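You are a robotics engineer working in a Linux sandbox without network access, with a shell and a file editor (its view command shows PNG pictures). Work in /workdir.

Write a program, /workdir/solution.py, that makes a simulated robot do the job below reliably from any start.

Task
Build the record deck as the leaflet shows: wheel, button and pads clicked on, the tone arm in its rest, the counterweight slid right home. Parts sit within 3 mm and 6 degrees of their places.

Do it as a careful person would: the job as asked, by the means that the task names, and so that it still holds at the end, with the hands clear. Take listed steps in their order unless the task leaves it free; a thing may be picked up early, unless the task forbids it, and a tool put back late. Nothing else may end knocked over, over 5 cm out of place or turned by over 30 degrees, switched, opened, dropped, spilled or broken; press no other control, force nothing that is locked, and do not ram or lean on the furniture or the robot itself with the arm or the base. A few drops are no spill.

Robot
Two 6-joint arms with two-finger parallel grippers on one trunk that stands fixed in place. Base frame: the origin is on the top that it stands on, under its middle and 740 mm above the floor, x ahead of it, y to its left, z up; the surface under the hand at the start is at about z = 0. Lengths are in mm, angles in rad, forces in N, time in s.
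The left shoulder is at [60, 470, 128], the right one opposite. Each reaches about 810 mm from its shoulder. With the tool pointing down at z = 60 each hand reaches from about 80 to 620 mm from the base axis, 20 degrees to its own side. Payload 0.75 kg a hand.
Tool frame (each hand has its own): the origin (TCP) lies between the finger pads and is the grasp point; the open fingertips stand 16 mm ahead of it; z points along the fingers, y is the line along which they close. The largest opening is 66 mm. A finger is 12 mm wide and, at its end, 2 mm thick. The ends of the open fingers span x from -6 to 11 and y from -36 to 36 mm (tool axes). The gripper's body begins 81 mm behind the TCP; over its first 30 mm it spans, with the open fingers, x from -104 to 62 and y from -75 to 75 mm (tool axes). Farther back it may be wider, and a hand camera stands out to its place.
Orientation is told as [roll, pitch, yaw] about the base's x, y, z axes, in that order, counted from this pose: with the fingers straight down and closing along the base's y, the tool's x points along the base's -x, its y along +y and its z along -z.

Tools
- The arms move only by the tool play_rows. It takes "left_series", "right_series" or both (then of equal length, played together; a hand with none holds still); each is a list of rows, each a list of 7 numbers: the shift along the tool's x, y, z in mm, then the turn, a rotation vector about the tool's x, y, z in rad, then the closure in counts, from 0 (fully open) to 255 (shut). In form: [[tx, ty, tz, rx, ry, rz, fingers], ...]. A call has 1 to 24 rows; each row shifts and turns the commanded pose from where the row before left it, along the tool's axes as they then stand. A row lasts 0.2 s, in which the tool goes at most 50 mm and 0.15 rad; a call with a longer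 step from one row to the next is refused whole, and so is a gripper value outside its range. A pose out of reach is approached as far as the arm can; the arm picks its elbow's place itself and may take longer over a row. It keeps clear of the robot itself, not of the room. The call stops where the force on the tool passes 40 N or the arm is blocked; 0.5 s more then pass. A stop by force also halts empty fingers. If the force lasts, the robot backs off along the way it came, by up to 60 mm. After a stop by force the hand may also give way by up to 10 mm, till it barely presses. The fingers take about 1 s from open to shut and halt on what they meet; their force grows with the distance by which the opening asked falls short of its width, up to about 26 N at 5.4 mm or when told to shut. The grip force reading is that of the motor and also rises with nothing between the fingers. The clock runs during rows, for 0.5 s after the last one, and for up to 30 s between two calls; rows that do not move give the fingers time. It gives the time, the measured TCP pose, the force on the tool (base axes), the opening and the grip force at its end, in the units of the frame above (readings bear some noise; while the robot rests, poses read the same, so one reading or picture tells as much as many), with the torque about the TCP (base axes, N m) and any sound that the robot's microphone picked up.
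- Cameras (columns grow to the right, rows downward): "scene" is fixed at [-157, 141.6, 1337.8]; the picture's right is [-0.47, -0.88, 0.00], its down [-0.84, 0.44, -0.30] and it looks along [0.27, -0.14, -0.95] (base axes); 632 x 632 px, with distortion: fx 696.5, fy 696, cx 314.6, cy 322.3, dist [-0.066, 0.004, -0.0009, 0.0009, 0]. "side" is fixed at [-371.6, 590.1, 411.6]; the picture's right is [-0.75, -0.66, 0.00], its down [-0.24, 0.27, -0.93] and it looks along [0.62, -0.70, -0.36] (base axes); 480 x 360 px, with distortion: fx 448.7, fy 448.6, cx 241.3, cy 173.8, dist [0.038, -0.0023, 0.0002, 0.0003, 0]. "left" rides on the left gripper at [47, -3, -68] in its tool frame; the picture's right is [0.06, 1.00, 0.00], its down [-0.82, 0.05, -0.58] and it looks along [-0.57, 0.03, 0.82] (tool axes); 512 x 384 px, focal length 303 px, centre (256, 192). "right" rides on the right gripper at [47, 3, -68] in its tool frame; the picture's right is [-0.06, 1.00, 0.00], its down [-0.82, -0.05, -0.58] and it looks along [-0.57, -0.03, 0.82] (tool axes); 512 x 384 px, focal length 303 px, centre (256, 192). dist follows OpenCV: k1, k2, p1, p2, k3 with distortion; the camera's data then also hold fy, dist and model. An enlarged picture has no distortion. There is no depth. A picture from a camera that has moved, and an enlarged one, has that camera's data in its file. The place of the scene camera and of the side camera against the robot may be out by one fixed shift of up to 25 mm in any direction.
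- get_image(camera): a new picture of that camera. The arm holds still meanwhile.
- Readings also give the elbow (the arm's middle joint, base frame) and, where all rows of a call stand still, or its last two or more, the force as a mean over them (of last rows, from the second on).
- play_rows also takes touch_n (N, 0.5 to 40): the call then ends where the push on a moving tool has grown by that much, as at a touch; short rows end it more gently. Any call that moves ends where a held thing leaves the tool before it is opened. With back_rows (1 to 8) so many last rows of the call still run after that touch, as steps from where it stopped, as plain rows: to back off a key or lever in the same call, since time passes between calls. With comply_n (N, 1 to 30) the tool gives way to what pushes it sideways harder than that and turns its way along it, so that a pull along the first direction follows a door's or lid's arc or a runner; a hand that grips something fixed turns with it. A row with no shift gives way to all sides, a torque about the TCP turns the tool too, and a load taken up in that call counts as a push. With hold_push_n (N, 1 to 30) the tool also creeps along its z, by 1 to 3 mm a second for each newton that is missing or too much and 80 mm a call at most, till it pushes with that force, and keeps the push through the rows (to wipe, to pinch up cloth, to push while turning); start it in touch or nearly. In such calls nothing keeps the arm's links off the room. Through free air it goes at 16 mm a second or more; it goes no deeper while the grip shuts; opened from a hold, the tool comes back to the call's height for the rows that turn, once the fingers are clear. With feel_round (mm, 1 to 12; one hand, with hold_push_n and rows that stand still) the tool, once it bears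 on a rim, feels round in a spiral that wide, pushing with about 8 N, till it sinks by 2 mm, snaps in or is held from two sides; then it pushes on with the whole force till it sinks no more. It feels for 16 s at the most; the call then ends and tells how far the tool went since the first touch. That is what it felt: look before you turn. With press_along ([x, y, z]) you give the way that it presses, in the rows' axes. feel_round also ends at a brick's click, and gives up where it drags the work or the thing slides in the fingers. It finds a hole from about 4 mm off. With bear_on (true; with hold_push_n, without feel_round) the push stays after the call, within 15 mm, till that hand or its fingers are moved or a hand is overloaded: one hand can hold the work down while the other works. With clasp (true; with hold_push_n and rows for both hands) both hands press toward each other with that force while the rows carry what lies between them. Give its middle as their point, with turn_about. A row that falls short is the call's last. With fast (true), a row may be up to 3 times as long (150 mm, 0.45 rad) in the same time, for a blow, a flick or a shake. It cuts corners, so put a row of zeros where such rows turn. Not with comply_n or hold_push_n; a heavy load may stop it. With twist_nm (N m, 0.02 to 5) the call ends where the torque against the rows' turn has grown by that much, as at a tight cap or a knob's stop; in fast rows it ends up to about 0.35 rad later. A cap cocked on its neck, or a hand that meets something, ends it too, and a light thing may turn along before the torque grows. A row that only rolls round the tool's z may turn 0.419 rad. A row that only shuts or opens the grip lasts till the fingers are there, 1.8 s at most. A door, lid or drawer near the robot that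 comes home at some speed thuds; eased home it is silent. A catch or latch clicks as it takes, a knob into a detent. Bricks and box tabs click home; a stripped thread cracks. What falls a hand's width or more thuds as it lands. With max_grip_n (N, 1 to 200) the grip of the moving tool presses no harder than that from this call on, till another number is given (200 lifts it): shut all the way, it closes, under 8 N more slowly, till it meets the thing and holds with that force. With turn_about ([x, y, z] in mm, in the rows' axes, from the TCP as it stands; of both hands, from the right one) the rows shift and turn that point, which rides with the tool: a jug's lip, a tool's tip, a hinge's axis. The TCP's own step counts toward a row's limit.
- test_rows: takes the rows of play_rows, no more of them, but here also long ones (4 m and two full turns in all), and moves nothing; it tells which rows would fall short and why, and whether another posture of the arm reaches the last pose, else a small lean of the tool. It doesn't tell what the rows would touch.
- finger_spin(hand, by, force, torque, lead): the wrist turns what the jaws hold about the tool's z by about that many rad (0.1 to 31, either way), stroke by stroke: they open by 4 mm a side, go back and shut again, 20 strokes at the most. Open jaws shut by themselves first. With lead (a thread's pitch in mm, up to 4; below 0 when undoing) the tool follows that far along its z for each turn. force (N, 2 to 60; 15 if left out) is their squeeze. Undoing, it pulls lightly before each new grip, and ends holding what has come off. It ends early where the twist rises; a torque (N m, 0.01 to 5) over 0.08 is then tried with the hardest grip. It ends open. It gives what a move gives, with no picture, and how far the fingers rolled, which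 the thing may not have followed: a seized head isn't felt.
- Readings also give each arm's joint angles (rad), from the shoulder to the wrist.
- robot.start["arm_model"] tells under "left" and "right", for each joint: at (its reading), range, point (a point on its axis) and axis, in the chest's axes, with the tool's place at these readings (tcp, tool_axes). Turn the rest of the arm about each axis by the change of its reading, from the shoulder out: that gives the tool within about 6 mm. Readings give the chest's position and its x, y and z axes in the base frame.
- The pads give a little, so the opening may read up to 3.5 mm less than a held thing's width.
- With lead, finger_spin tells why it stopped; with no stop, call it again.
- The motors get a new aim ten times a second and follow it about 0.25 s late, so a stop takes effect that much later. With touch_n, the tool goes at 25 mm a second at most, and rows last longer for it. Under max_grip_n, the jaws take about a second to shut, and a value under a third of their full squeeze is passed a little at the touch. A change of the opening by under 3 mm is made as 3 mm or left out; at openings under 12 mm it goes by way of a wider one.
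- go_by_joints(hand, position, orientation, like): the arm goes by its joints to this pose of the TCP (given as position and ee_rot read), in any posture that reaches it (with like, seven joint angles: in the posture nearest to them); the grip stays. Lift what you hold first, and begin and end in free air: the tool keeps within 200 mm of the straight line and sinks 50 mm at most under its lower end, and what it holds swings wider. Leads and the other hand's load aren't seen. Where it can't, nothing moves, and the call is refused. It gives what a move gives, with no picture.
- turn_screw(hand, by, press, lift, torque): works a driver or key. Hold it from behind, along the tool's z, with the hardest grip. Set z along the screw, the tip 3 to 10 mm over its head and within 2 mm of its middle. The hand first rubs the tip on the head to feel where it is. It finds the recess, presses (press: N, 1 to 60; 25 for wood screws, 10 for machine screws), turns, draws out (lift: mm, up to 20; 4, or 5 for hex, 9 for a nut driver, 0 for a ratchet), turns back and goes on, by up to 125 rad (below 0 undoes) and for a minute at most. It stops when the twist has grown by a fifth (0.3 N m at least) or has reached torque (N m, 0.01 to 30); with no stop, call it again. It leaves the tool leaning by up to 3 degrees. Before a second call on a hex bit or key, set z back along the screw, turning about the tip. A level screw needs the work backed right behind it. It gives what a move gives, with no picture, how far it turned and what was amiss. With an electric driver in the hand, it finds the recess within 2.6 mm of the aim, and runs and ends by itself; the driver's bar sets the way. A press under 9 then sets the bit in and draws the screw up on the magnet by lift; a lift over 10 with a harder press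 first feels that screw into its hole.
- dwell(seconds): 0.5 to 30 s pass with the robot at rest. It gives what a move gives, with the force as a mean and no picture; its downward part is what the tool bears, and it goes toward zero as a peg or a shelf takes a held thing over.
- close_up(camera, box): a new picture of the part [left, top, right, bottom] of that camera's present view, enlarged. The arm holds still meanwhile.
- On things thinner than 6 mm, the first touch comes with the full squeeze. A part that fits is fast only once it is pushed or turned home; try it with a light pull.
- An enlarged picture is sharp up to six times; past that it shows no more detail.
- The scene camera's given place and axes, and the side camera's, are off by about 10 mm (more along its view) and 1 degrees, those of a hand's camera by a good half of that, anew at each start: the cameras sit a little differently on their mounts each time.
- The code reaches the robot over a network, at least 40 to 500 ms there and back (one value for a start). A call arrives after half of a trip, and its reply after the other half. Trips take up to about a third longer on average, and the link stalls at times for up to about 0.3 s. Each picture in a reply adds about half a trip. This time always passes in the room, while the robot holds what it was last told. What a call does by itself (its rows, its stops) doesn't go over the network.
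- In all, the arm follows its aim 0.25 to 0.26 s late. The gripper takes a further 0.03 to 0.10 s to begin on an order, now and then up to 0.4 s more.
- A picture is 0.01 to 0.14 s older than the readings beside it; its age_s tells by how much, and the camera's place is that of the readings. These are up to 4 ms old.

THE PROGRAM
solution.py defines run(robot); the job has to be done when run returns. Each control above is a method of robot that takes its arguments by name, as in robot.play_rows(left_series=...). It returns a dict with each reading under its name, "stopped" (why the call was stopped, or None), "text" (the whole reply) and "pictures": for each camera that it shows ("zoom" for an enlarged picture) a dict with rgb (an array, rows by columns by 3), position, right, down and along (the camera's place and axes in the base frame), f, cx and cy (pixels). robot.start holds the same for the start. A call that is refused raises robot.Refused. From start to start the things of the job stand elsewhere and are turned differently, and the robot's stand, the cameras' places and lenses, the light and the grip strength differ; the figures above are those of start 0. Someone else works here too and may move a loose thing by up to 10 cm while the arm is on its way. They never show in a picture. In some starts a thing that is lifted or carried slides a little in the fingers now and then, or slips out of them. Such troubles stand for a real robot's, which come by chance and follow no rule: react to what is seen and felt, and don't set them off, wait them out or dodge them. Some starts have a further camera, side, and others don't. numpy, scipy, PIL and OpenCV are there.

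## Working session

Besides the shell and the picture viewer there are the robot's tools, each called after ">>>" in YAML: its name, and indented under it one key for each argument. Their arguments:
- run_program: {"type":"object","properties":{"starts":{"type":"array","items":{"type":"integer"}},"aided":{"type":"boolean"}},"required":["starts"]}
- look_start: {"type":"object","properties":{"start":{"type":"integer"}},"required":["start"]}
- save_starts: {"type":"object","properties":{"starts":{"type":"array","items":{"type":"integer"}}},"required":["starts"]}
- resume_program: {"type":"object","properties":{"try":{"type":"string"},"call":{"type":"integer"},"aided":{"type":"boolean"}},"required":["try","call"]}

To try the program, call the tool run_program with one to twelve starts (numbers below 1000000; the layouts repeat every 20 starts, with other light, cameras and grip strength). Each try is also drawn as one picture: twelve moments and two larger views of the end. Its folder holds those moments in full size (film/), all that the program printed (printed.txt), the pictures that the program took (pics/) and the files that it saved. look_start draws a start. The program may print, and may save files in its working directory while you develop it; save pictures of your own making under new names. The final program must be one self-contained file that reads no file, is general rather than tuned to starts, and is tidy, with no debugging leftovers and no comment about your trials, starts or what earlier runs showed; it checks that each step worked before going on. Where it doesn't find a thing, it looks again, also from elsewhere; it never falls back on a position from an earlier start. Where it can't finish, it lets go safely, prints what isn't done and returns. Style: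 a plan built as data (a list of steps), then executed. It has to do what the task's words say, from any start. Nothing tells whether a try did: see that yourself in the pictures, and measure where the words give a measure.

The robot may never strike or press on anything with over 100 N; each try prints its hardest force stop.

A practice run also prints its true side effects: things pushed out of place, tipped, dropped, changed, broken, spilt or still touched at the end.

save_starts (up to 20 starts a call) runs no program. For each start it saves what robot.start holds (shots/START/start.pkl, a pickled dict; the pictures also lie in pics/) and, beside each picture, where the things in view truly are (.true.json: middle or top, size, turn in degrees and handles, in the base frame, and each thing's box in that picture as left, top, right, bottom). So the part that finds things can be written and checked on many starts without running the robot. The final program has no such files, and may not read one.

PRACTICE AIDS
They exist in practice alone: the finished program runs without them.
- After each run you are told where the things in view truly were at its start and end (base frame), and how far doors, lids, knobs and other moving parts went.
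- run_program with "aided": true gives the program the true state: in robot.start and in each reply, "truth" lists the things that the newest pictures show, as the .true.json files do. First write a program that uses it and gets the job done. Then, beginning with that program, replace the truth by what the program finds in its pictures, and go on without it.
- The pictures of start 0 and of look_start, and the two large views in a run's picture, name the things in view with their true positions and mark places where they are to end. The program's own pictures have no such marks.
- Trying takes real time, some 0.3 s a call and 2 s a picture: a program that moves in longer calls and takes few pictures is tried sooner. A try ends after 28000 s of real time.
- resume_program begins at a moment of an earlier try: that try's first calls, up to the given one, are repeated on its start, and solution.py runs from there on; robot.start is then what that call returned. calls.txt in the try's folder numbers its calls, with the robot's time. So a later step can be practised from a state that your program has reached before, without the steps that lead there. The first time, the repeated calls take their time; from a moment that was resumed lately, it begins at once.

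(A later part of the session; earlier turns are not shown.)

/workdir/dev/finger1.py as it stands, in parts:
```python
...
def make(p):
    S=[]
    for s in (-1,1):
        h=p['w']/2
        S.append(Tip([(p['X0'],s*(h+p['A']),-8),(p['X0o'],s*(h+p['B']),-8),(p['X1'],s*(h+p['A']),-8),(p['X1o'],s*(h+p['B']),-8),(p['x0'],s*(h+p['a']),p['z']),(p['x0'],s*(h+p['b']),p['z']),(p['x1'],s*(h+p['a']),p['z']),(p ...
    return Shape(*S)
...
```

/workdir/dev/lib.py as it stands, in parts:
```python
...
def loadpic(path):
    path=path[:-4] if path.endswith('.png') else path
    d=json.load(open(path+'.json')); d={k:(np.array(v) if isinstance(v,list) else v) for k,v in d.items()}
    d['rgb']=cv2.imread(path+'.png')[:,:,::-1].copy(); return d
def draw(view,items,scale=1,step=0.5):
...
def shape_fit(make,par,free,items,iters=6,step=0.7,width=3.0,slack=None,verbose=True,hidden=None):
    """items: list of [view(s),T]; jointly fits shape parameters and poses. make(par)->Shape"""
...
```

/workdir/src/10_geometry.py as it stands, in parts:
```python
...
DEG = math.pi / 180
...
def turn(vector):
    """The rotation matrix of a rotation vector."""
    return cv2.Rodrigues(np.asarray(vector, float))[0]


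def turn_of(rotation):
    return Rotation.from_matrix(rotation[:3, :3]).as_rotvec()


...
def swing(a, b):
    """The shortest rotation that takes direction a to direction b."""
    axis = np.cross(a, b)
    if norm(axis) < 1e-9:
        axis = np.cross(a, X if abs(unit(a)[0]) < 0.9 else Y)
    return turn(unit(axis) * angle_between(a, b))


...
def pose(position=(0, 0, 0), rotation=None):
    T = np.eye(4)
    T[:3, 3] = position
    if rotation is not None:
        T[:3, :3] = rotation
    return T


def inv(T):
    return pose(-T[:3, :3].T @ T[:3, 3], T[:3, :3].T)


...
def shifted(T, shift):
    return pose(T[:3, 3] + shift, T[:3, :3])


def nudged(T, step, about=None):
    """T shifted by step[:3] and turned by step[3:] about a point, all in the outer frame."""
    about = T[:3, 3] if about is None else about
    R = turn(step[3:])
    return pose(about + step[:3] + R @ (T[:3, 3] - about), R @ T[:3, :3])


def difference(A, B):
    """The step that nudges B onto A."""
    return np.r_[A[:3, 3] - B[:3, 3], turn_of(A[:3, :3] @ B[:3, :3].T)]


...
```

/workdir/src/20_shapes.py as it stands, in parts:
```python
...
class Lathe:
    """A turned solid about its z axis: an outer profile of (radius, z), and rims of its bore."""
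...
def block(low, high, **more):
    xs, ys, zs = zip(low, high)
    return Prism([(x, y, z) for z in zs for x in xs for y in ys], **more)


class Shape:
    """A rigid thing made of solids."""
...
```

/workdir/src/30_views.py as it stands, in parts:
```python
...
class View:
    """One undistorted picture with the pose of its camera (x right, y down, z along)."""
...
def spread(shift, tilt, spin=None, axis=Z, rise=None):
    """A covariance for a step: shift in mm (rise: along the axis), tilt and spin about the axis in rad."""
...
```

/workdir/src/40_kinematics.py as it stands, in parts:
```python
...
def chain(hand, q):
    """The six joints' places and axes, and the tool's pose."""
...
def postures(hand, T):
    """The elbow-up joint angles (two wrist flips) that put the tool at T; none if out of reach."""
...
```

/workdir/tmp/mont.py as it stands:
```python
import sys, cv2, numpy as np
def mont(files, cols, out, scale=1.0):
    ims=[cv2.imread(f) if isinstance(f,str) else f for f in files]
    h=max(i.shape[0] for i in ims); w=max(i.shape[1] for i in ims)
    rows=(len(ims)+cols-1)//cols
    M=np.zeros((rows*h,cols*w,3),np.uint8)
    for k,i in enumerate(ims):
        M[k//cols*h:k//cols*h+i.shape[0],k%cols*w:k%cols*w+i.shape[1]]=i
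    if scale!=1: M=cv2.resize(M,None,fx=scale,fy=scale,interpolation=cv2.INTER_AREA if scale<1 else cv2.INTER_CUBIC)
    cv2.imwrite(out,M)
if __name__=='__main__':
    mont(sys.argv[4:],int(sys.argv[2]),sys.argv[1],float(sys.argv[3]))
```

>>> run_program:
  starts: [1]

```text
start 1: the program ran to its end; ended at 158 s after 75 calls; force stops 0; side effects: none; picture: runs/008_start1/film.png
truly, at the start (base frame, mm): brass bearing middle [237.0, -134.0, 10.0], turned -9.0 degrees; platter spindle middle [485.0, -256.0, 45.0], turned -99.0 degrees; spoked platter middle [373.0, 285.0, 31.0], turned -91.0 degrees; arm pillar middle [365.0, -436.0, 11.0], turned -2.0 degrees; arm rest middle [445.0, -185.0, 44.0], turned -90.0 degrees; silver tone arm middle [356.0, -325.0, 30.0], turned -90.0 degrees; counterweight middle [443.0, -226.0, 19.0], turned -156.0 degrees; drive wheel middle [246.0, -287.0, 19.0], turned 21.0 degrees; cream start button middle [379.0, -238.0, 17.0], turned -37.0 degrees; red record pad middle [220.0, 388.0, 14.0], turned -75.0 degrees; red record pad middle [133.0, 252.0, 6.0], turned -108.0 degrees; red record pad middle [227.0, 228.0, 14.0], turned -91.0 degrees; record deck plinth middle [320.0, 20.0, 26.0], turned -90.0 degrees; parts board middle [350.0, -260.0, 17.0], turned -90.0 degrees; leaflet middle [603.0, 78.0, 133.0], turned -89.0 degrees; parts board middle [333.0, 286.0, 14.0], turned -91.0 degrees
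truly, at the end (base frame, mm): brass bearing middle [237.0, -134.0, 10.0], turned -9.0 degrees; platter spindle middle [485.0, -256.0, 45.0], turned -99.0 degrees; spoked platter middle [373.0, 285.0, 31.0], turned -91.0 degrees; arm pillar middle [365.0, -436.0, 11.0], turned -2.0 degrees; arm rest middle [445.0, -185.0, 44.0], turned -90.0 degrees; silver tone arm middle [356.0, -325.0, 30.0], turned -90.0 degrees; counterweight middle [443.0, -226.0, 19.0], turned -156.0 degrees; drive wheel middle [246.0, -287.0, 19.0], turned 21.0 degrees; cream start button middle [379.0, -238.0, 17.0], turned -37.0 degrees; red record pad middle [220.0, 388.0, 14.0], turned -75.0 degrees; red record pad middle [133.0, 252.0, 6.0], turned -108.0 degrees; red record pad middle [227.0, 228.0, 14.0], turned -91.0 degrees; parts board middle [350.0, -260.0, 17.0], turned -90.0 degrees; record deck plinth middle [320.0, 20.0, 26.0], turned -90.0 degrees; parts board middle [333.0, 286.0, 14.0], turned -91.0 degrees; leaflet middle [603.0, 78.0, 133.0], turned -89.0 degrees
25mm/s [-0.3 -0.9 -2.4]  [0.3 0.1 0. ]  [ 0.1  0.2 -1.1]  [-0.7  0.1 -1.8]  [-0.4  0.4 -0.5]  [0.3 0.6 1.8] corr [ 0.5 -0.1  3.5]
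50mm/s [ 0.4  0.3 -2.4]  [-2.1  0.3 -5.7]  [-1.3  0.3 -1.6]  [ 0.7 -0.1  4.5]  [ 0.5 -0.2  0.2]  [0.8 0.  1.1] corr [ 0.6 -0.5  3.5]
25+side [-0.9  1.  -5.5]  [0.6 0.5 0.9]  [-0.1  0.3 -1.3]  [-0.5  0.3 -0.3]  [ 0.9 -0.5  1.5]  [-0.1 -0.1 -1.7] corr [ 0.3 -1.3  6.1]
50+side [ 0.3  0.6 -4.9]  [-0.4  0.4 -1.5]  [ 0.   0.  -0.7]  [-1.2  1.3 -1.9]  [-0.2  0.5  1.2]  [-0.  -0.9  1.3] corr [ 1.  -1.5  6. ]
short [-1.2  1.9 -7.5]  [ 0.4 -0.2  2.1]  [1.3 0.3 2.4]  [-0.3 -1.5 -2.7]  [ 0.   0.4 -1.5]  [-0.3  0.2 -0.3] corr [ 0.4 -1.3  7.5]
slow [-1.1  0.7 -8. ]  [0.7 0.2 2. ]  [ 0.6 -0.2  1.2]  [-0.1 -0.6 -1.9]  [-1.1  0.2 -2.5]  [0.3 0.3 1.8] corr [ 0.8 -0.7  7.6]
25mm/s [-0.7  1.   1. ]  [-0.4 -1.5 -0.1]  [ 1.2 -0.9 -0.4]  [0.1 0.2 0. ]  [-0.1 -0.   0.3]  [ 0.9 -0.1 -1. ] corr [-0.4  0.5 -0.2]
50mm/s [-0.5 -0.5  1.1]  [-0.4 -0.3  0.3]  [ 0.4 -0.3 -0.1]  [ 2.1 -0.2  0.4]  [ 0.1  0.1 -1. ]  [-0.9  0.1  0. ] corr [-0.4  1.  -0.8]
25+side [-0.7 -0.4  0.3]  [ 0.7  0.4 -0.1]  [-1.1  0.8  0.2]  [ 0.8 -0.1  0.7]  [ 0.5 -0.2 -0.5]  [-0.4 -0.2  0.4] corr [ 0.4 -0.1 -0.8]
50+side [-0.6  0.5  1.4]  [ 0.7 -0.3  0.5]  [ 0.6  0.4 -0.6]  [-0.8 -0.3 -0.9]  [-0.7  0.9 -0.1]  [-0.3 -0.9  0. ] corr [ 0.9 -0.3 -0.6]
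short [-0.7 -0.1 -0.6]  [-0.4  0.6  0.3]  [0.2 0.4 0.8]  [ 0.2 -0.3  0.2]  [0.4 0.2 1.2]  [-1.  -0.2 -1.2] corr [ 1.  -0.4 -0.3]
slow [-0.5  0.5  0.9]  [-0.2 -0.4 -0.8]  [0.  0.5 0. ]  [ 0.3 -0.7  0.1]  [-0.1  0.1  0.1]  [-0.   0.1  0.5] corr [ 0.4 -0.2 -0.8]
109.0766532421112 157.8
```

```bash
cd /workdir
cat > dev/cal0.py <<'E'
exec(open('dev/lib.py').read())
from scipy.optimize import least_squares
recs,M=pickle.load(open('tmp/calib2.pkl','rb'))
def camfun(s,h):
    E=[e for e in recs if e['hand']==h and e['s']==s]
    def C(x,q): return shifted(chain(h,q+x[:6]*DEG)[2]@M[h]@nudged(np.eye(4),x[6:12]*[1,1,1,DEG,DEG,DEG]),Z*x[12])
    def res(x): return np.r_[np.ravel([difference(C(x,e['q']),e['C'])/[.5,.5,.5,.1*DEG,.1*DEG,.1*DEG] for e in E]),x[:6]/2,x[6:9]/5,x[9:12],x[12]/2]
    x=least_squares(res,np.zeros(13),loss='soft_l1').x; x=least_squares(res,x,loss='cauchy').x
    def view(pic):
        v=View(pic); q=postures(h,v.told@inv(M[h]))[0]; v.camera=C(x,q); return v
    return view
E
cat > dev/parts1.py <<'E'
exec(open('dev/cal0.py').read())
R_,L_=camfun(0,'right'),camfun(0,'left')
Zs=sorted(glob.glob('runs/004*/pics/*zoom.png'))
V=[(R_ if i<10 else L_)(loadpic(f)) for i,f in enumerate(Zs)]
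def cyl(*secs,c0=0,c1=0,**kw):
    pr=[];z=0
    for r,z1 in secs: pr+=[(r,z),(r,z1)]; z=z1
    if c0: r=pr[0][0]; pr[:1]=[(r-c0,0),(r,c0)]
    if c1: r,z=pr[-1]; pr[-1:]=[(r,z-c1),(r-c1,z)]
    return Lathe(pr,**kw)
up=spread(1,.002,rise=.3); ims=[]
def do(name,make,par,T,views,slack=up,fixed=()):
    vs=[V[i] for i in views]; T,s,_=fit(make(par),T,vs,slack,2.5,0.5)
    its=[[v,T,slack*0.1] for v in vs]
    print(name,end=' '); par=shape_fit(make,par,[k for k in par if k not in fixed],its,iters=12,step=.4,width=4); print('    ',round(s,2),[i[1][:3,3] for i in its],turn_of(its[0][1])/DEG)
    v,T=its[0][:2]; ims.append(draw(v,[(make(par),T)],1,.5))
do('spindle',lambda p:Shape(cyl((p['r0'],p['z0']),(p['r1'],p['z1']),(p['r2'],p['z2']),c0=p['c0'],c1=p['c1'])),dict(r0=4,z0=30,r1=10,z1=38,r2=3.5,z2=73,c0=.8,c1=1.5),pose((419,-274,8)),[0,2,7],fixed=['c0'])
do('pillar',lambda p:Shape(cyl((p['r0'],p['z0']),(p['r1'],p['z1']),(p['r2'],p['z2']),(p['r3'],p['z3']),c0=p['c0'],c1=p['c1'])),dict(r0=6,z0=22,r1=12,z1=28,r2=9,z2=62,r3=3,z3=72,c0=.8,c1=1.2),pose((434,-340,8)),[1,7,0],fixed=['c0'])
do('rest',lambda p:Shape(cyl((p['r0'],p['z0']),(p['r1'],p['z1'])),block((-p['a'],-p['b'],p['z1']),(p['a'],p['b'],p['z2'])),*[block((-p['c'],s*p['d']+(s-1)/2*(p['e']-p['d']),p['z2']),(p['c'],s*p['d']+(s+1)/2*(p['e']-p['d']),p['z3'])) for s in(-1,1)]),dict(r0=5,z0=20,r1=8,z1=57,a=5,b=8.5,z2=64,c=4,d=4.3,e=8.5,z3=72),pose((395,-235,8)),[2,0,7])
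do('bearing',lambda p:Shape(cyl((p['r0'],p['z0']),(p['r1'],p['z1']),c0=.8,rims=[(p['b1'],p['z1']),(p['b0'],p['z1']-p['b1']+p['b0'])],bore=p['b0']-.1)),dict(r0=7.8,z0=22,r1=11.5,z1=31,b0=4.2,b1=5.4),pose((186,-220,8)),[5])
do('button',lambda p:Shape(cyl((p['r0'],p['z0']),c1=p['c1'])),dict(r0=13,z0=17,c1=1.5),pose((322,-310,8)),[4,8])
do('pad',lambda p:Shape(cyl((p['r0'],p['z0']),c1=p['c1'])),dict(r0=11,z0=12,c1=1.5),pose((204,147,8)),[12])
a=turn(Z*109*DEG)@Y
do('weight',lambda p:Shape(cyl((p['r0'],p['z0']),rims=[(p['b1'],0),(p['b0'],p['b1']-p['b0']),(p['b1'],p['z0']),(p['b0'],p['z0']-p['b1']+p['b0'])],bore=p['b0']-.1)),dict(r0=11,z0=12,b0=4.2,b1=5.4),pose(np.array([357,-269,19])-6*a,swing(Z,a)),[3,4],spread(1,.002,.02,rise=.3))
a=turn(Z*165*DEG)@X*1; a=turn(Z*165*DEG)@Y
for sg in (1,):
  do('wheel',lambda p:Shape(cyl((p['r0'],p['z0']),(p['r1'],p['z1']),c1=p['c1'])),dict(r0=7,z0=16,r1=11.5,z1=30,c1=1),pose(np.array([131,-294,11.5])-15*(turn(Z*-15*DEG)@X)*sg,swing(Z,turn(Z*-15*DEG)@X*sg)),[6],spread(1,.02,.05,rise=.3))
mont(ims,4,'tmp/m1.png')
E
python3 dev/parts1.py
```

```text
spindle rms px 0.592 r0=4.01(0.02) z0=31.71(0.04) r1=10.04(0.02) z1=39.84(0.04) r2=3.58(0.01) z2=73.59(0.05) c1=1.89(0.05)
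     0.37 [array([ 419.681, -275.951,    8.953]), array([ 420.206, -275.318,    9.259]), array([ 420.544, -274.249,    9.906])] [-0.313 -0.153  0.   ]
pillar rms px 0.396 r0=5.90(0.02) z0=22.17(0.04) r1=12.07(0.02) z1=28.22(0.04) r2=9.02(0.02) z2=60.47(0.04) r3=2.97(0.03) z3=72.55(0.06) c1=1.68(0.06)
     0.52 [array([ 433.957, -342.758,    9.233]), array([ 435.912, -340.702,   10.089]), array([ 434.579, -342.683,    9.483])] [-0.369 -0.092  0.   ]
rest rms px 0.599 r0=5.09(0.02) z0=21.10(0.06) r1=8.03(0.02) z1=55.99(0.06) a=3.95(0.05) b=8.45(0.03) z2=63.79(0.05) c=3.80(0.04) d=4.96(0.03) e=8.36(0.03) z3=71.82(0.06)
     0.36 [array([ 396.385, -235.556,    9.661]), array([ 395.824, -236.244,    9.353]), array([ 395.058, -237.385,    9.022])] [-0.224 -0.066  0.042]
bearing rms px 0.458 r0=8.10(0.02) z0=22.15(0.05) r1=12.31(0.02) z1=31.38(0.04) b0=4.20(1.00) b1=5.52(0.04)
     0.24 [array([ 186.463, -215.822,    8.992])] [-0.044 -0.046  0.   ]
button rms px 0.434 r0=13.19(0.01) z0=17.31(0.03) c1=1.51(0.02)
     0.32 [array([ 322.656, -310.762,    9.039]), array([ 322.973, -308.623,    9.59 ])] [ 0.048 -0.12  -0.   ]
pad rms px 0.373 r0=10.96(0.02) z0=11.91(0.03) c1=1.49(0.02)
     0.7 [array([205.136, 150.285,   6.402])] [-0.099  0.006  0.   ]
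weight rms px 0.409 r0=11.63(0.01) z0=12.21(0.05) b0=4.20(1.00) b1=5.34(0.02)
     0.23 [array([ 362.867, -267.997,   19.409]), array([ 364.161, -267.107,   19.961])] [ 29.668 -84.975   0.387]
wheel rms px 0.53 r0=6.94(0.02) z0=16.09(0.03) r1=11.53(0.02) z1=30.06(0.04) c1=0.04(0.05)
     0.57 [array([ 113.479, -289.028,   12.115])] [23.673 87.133 -0.313]
```

View /workdir/tmp/m1.png

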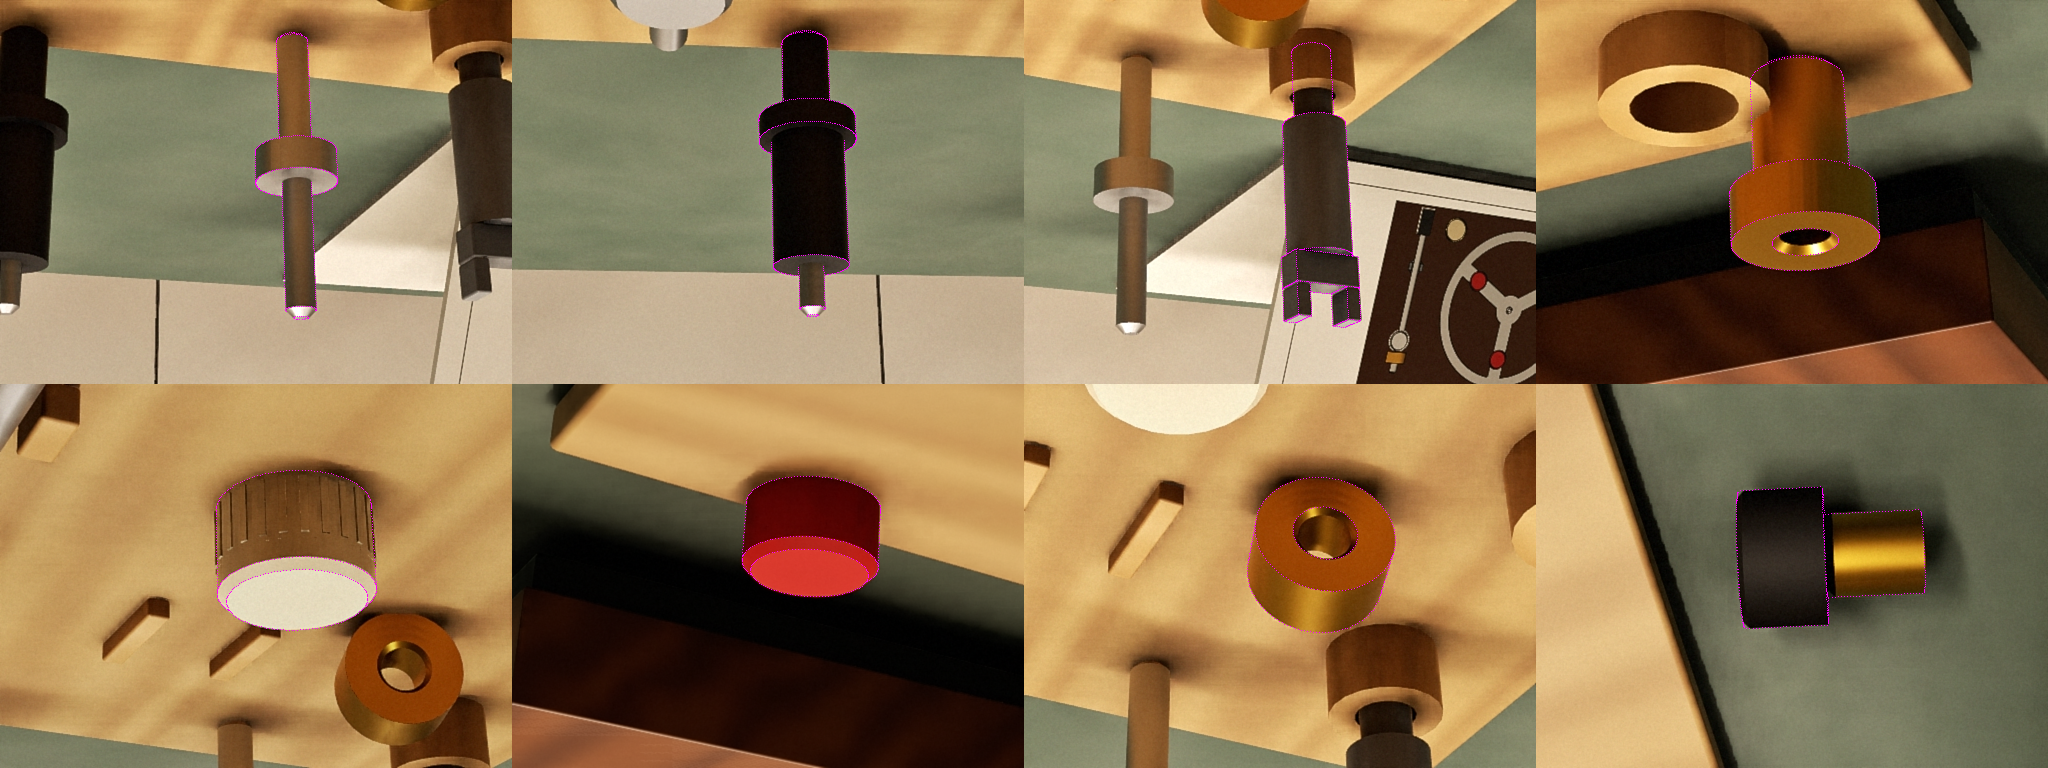

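```bash
cd /workdir && ls -la . src dev runs tmp && wc -l src/*
```

```text
.:
total 48
drwxr-xr-x  9 agent agent 4096 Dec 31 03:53 .
drwxr-xr-x 22 root  root  4096 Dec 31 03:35 ..
drwxr-xr-x  2 agent agent 4096 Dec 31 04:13 dev
drwxr-xr-x  2 agent agent 4096 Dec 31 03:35 pics
drwxr-xr-x 11 agent agent 4096 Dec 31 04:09 runs
drwxr-xr-x 22 agent agent 4096 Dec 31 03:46 shots
-rw-r--r--  1 agent agent 6944 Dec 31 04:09 solution.py
drwxr-xr-x  2 agent agent 4096 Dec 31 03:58 src
drwxr-xr-x  3 agent agent 4096 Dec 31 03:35 start0
drwxr-xr-x  2 agent agent 4096 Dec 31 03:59 tmp

dev:
total 48
drwxr-xr-x 2 agent agent 4096 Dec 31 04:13 .
drwxr-xr-x 9 agent agent 4096 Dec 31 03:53 ..
-rw-r--r-- 1 agent agent  668 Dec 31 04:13 cal0.py
-rw-r--r-- 1 agent agent 2347 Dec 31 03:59 calib1.py
-rw-r--r-- 1 agent agent 1460 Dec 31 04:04 finger1.py
-rw-r--r-- 1 agent agent  994 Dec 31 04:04 finger2.py
-rw-r--r-- 1 agent agent  833 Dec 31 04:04 fric1.py
-rw-r--r-- 1 agent agent 3693 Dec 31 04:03 lib.py
-rw-r--r-- 1 agent agent 2682 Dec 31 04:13 parts1.py
-rw-r--r-- 1 agent agent  423 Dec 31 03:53 plinth0.py
-rw-r--r-- 1 agent agent 1359 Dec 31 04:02 plinth1.py
-rw-r--r-- 1 agent agent  521 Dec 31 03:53 zero.py

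runs:
total 44
drwxr-xr-x 11 agent agent 4096 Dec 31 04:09 .
drwxr-xr-x  9 agent agent 4096 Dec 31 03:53 ..
drwxr-xr-x  4 agent agent 4096 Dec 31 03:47 002_start0
drwxr-xr-x  4 agent agent 4096 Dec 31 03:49 003_start0
drwxr-xr-x  4 agent agent 4096 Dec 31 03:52 004_start0
drwxr-xr-x  4 agent agent 4096 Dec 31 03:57 005_start0
drwxr-xr-x  4 agent agent 4096 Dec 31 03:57 005_start1
drwxr-xr-x  4 agent agent 4096 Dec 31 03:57 005_start2
drwxr-xr-x  4 agent agent 4096 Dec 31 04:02 006_start0
drwxr-xr-x  4 agent agent 4096 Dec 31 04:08 007_start0
drwxr-xr-x  4 agent agent 4096 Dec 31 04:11 008_start1

src:
total 40
drwxr-xr-x 2 agent agent 4096 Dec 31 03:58 .
drwxr-xr-x 9 agent agent 4096 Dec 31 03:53 ..
-rw-r--r-- 1 agent agent  105 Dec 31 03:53 00_head.py
-rw-r--r-- 1 agent agent 1784 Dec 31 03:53 10_geometry.py
-rw-r--r-- 1 agent agent 5840 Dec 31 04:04 20_shapes.py
-rw-r--r-- 1 agent agent 9948 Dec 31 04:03 30_views.py
-rw-r--r-- 1 agent agent 2693 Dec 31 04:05 40_kinematics.py

tmp:
total 4788
drwxr-xr-x 2 agent agent    4096 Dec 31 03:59 .
drwxr-xr-x 9 agent agent    4096 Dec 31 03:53 ..
-rw-r--r-- 1 agent agent    1100 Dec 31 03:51 base.py
-rw-r--r-- 1 agent agent  300478 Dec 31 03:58 calib.pkl
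-rw-r--r-- 1 agent agent  351219 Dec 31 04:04 calib2.pkl
-rw-r--r-- 1 agent agent 2126872 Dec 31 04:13 m1.png
-rw-r--r-- 1 agent agent 2086711 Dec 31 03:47 m2.png
-rw-r--r-- 1 agent agent     618 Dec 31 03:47 mont.py
-rw-r--r-- 1 agent agent   10032 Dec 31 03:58 o.txt
    6 src/00_head.py
   74 src/10_geometry.py
  122 src/20_shapes.py
  190 src/30_views.py
   63 src/40_kinematics.py
  455 total
```

```bash
cd /workdir && cat src/00_head.py src/10_geometry.py src/20_shapes.py
```

```text
import itertools
import math

import cv2
import numpy as np
from scipy.spatial.transform import Rotation
# ---------------------------------------------------------------- geometry

X, Y, Z = np.eye(3)
DEG = math.pi / 180


def unit(v):
    v = np.asarray(v, float)
    return v / (np.linalg.norm(v, axis=-1, keepdims=True) + 1e-12)


def norm(v):
    return float(np.linalg.norm(v))


def turn(vector):
    """The rotation matrix of a rotation vector."""
    return cv2.Rodrigues(np.asarray(vector, float))[0]


def turn_of(rotation):
    return Rotation.from_matrix(rotation[:3, :3]).as_rotvec()


def angle_between(a, b):
    return math.acos(float(np.clip(unit(a) @ unit(b), -1, 1)))


def swing(a, b):
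    """The shortest rotation that takes direction a to direction b."""
    axis = np.cross(a, b)
    if norm(axis) < 1e-9:
        axis = np.cross(a, X if abs(unit(a)[0]) < 0.9 else Y)
    return turn(unit(axis) * angle_between(a, b))


def wrap(angle, period=2 * math.pi):
    return (angle + period / 2) % period - period / 2


def pose(position=(0, 0, 0), rotation=None):
    T = np.eye(4)
    T[:3, 3] = position
    if rotation is not None:
        T[:3, :3] = rotation
    return T


def inv(T):
    return pose(-T[:3, :3].T @ T[:3, 3], T[:3, :3].T)


def apply(T, points):
    return np.asarray(points, float) @ T[:3, :3].T + T[:3, 3]


def shifted(T, shift):
    return pose(T[:3, 3] + shift, T[:3, :3])


def nudged(T, step, about=None):
    """T shifted by step[:3] and turned by step[3:] about a point, all in the outer frame."""
    about = T[:3, 3] if about is None else about
    R = turn(step[3:])
    return pose(about + step[:3] + R @ (T[:3, 3] - about), R @ T[:3, :3])


def difference(A, B):
    """The step that nudges B onto A."""
    return np.r_[A[:3, 3] - B[:3, 3], turn_of(A[:3, :3] @ B[:3, :3].T)]


def heading(T):
    return math.atan2(T[1, 0], T[0, 0])
# ---------------------------------------------------------------- solids and their outlines

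class Lathe:
    """A turned solid about its z axis: an outer profile of (radius, z), and rims of its bore."""

    def __init__(self, profile, rims=(), bore=0.0, place=None, paint=None):
        self.profile = np.array(profile, float)
        self.rims = np.unique(np.array(list(profile) + list(rims), float), axis=0)
        self.bore = bore
        self.place = np.eye(4) if place is None else place
        self.back = inv(self.place)
        self.paint = paint

    def depth(self, points):
        """How far points lie inside (below zero: outside)."""
        p = apply(self.back, points)
        r, z = np.hypot(p[..., 0], p[..., 1]), p[..., 2]
        radii, heights = self.profile.T
        radial = np.interp(z, heights + 1e-6 * np.arange(len(heights)), radii) - r
        if self.bore:
            radial = np.minimum(radial, r - self.bore)
        return np.minimum(radial, np.minimum(z - heights[0], heights[-1] - z))

    def outline(self, eye, step):
        points, tangents = [], []
        for r, z in self.rims:
            n = max(12, int(2 * math.pi * r / step))
            a = (np.arange(n) + 0.5) * 2 * math.pi / n
            points.append(np.c_[r * np.cos(a), r * np.sin(a), np.full(n, z)])
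            tangents.append(np.c_[-np.sin(a), np.cos(a), np.zeros(n)])
        e = apply(self.back, eye)
        for (r0, z0), (r1, z1) in zip(self.profile, self.profile[1:]):
            if z1 - z0 < 1.5 or abs(r1 - r0) > 1e-6 or math.hypot(e[0], e[1]) < 1.05 * r0:
                continue
            n = max(2, int((z1 - z0) / step))
            z = z0 + (np.arange(n) + 0.5) * (z1 - z0) / n
            for side in (-1, 1):
                a = math.atan2(e[1], e[0]) + side * math.acos(r0 / math.hypot(e[0], e[1]))
                points.append(np.c_[np.full(n, r0 * math.cos(a)), np.full(n, r0 * math.sin(a)), z])
                tangents.append(np.tile(Z, (n, 1)))
        return apply(self.place, np.vstack(points)), np.vstack(tangents) @ self.place[:3, :3].T

    def skin(self, step):
        """Points all over the surface, with their normals."""
        points, normals = [], []
        closed = np.vstack([[self.bore, self.profile[0, 1]], self.profile, [self.bore, self.profile[-1, 1]]])
        for p, q in zip(closed, closed[1:]):
            if norm(q - p) < 1e-6:
                continue
            along = unit(q - p)
            m = max(1, round(norm(q - p) / step))
            for r, z in p + np.outer((np.arange(m) + 0.5) / m, q - p):
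                a = np.linspace(0, 2 * math.pi, max(4, int(2 * math.pi * r / step)), endpoint=False)
                points.append(np.c_[r * np.cos(a), r * np.sin(a), np.full(len(a), z)])
                normals.append(np.c_[along[1] * np.cos(a), along[1] * np.sin(a), np.full(len(a), -along[0])])
        return apply(self.place, np.vstack(points)), np.vstack(normals) @ self.place[:3, :3].T


class Prism:
    """A convex solid with eight corners, ordered like those of a box (z slowest, y fastest)."""

    FACES = ((0, 1, 3, 2), (4, 5, 7, 6), (0, 1, 5, 4), (2, 3, 7, 6), (0, 2, 6, 4), (1, 3, 7, 5))

    def __init__(self, corners, place=None, paint=None):
        self.corners = apply(np.eye(4) if place is None else place, corners)
        self.faces = self.corners[np.array(self.FACES)]
        normals = unit(np.cross(self.faces[:, 2] - self.faces[:, 0], self.faces[:, 3] - self.faces[:, 1]))
        outward = self.faces.mean(axis=1) - self.corners.mean(axis=0)
        self.normals = normals * np.sign((normals * outward).sum(axis=1))[:, None]
        self.levels = np.einsum("fi,fci->fc", self.normals, self.faces).max(axis=1)
        self.paint = paint

    def depth(self, points):
        return (self.levels - points @ self.normals.T).min(axis=-1)

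    def outline(self, eye, step):
        points, tangents = [], []
        for i, j in itertools.combinations(range(8), 2):
            if i ^ j in (1, 2, 4):
                edge = self.corners[j] - self.corners[i]
                n = max(2, min(60, int(norm(edge) / step)))
                points.append(self.corners[i] + np.outer((np.arange(n) + 0.5) / n, edge))
                tangents.append(np.tile(unit(edge), (n, 1)))
        return np.vstack(points), np.vstack(tangents)

    def skin(self, step):
        points, normals = [], []
        for (a, b, c, d), normal in zip(self.faces, self.normals):
            u, v = (np.linspace(0, 1, 2 + int(norm(e) / step))[:, None] for e in (b - a, d - a))
            near, far = a + u * (b - a), d + u * (c - d)
            points.append((near[:, None] + v * (far - near)[:, None]).reshape(-1, 3))
            normals.append(np.tile(normal, (len(points[-1]), 1)))
        return np.vstack(points), np.vstack(normals)


def block(low, high, **more):
    xs, ys, zs = zip(low, high)
    return Prism([(x, y, z) for z in zs for x in xs for y in ys], **more)


class Shape:
    """A rigid thing made of solids."""

    RAY = np.r_[0.4, 0.8, 1.4, 2.2, 3.2, np.arange(4.5, 30, 2), np.arange(31, 90, 4)]

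    def __init__(self, *solids):
        self.solids = solids

    def depth(self, points):
        return np.max([s.depth(points) for s in self.solids], axis=0)

    def hides(self, points, eye, reach=1.0):
        """Which points the shape hides from the eye."""
        rays = points[:, None] + unit(eye - points)[:, None] * (reach * self.RAY)[:, None]
        return (self.depth(rays) > 0.06).any(axis=1)

    def outline(self, eye, step):
        """Points and tangents of the edges that are seen from the eye."""
        parts = [s.outline(eye, step) for s in self.solids]
        points, tangents = (np.vstack(p) for p in zip(*parts))
        seen = ~self.hides(points, eye) & (self.depth(points) < 0.06)
        return points[seen], tangents[seen]
```

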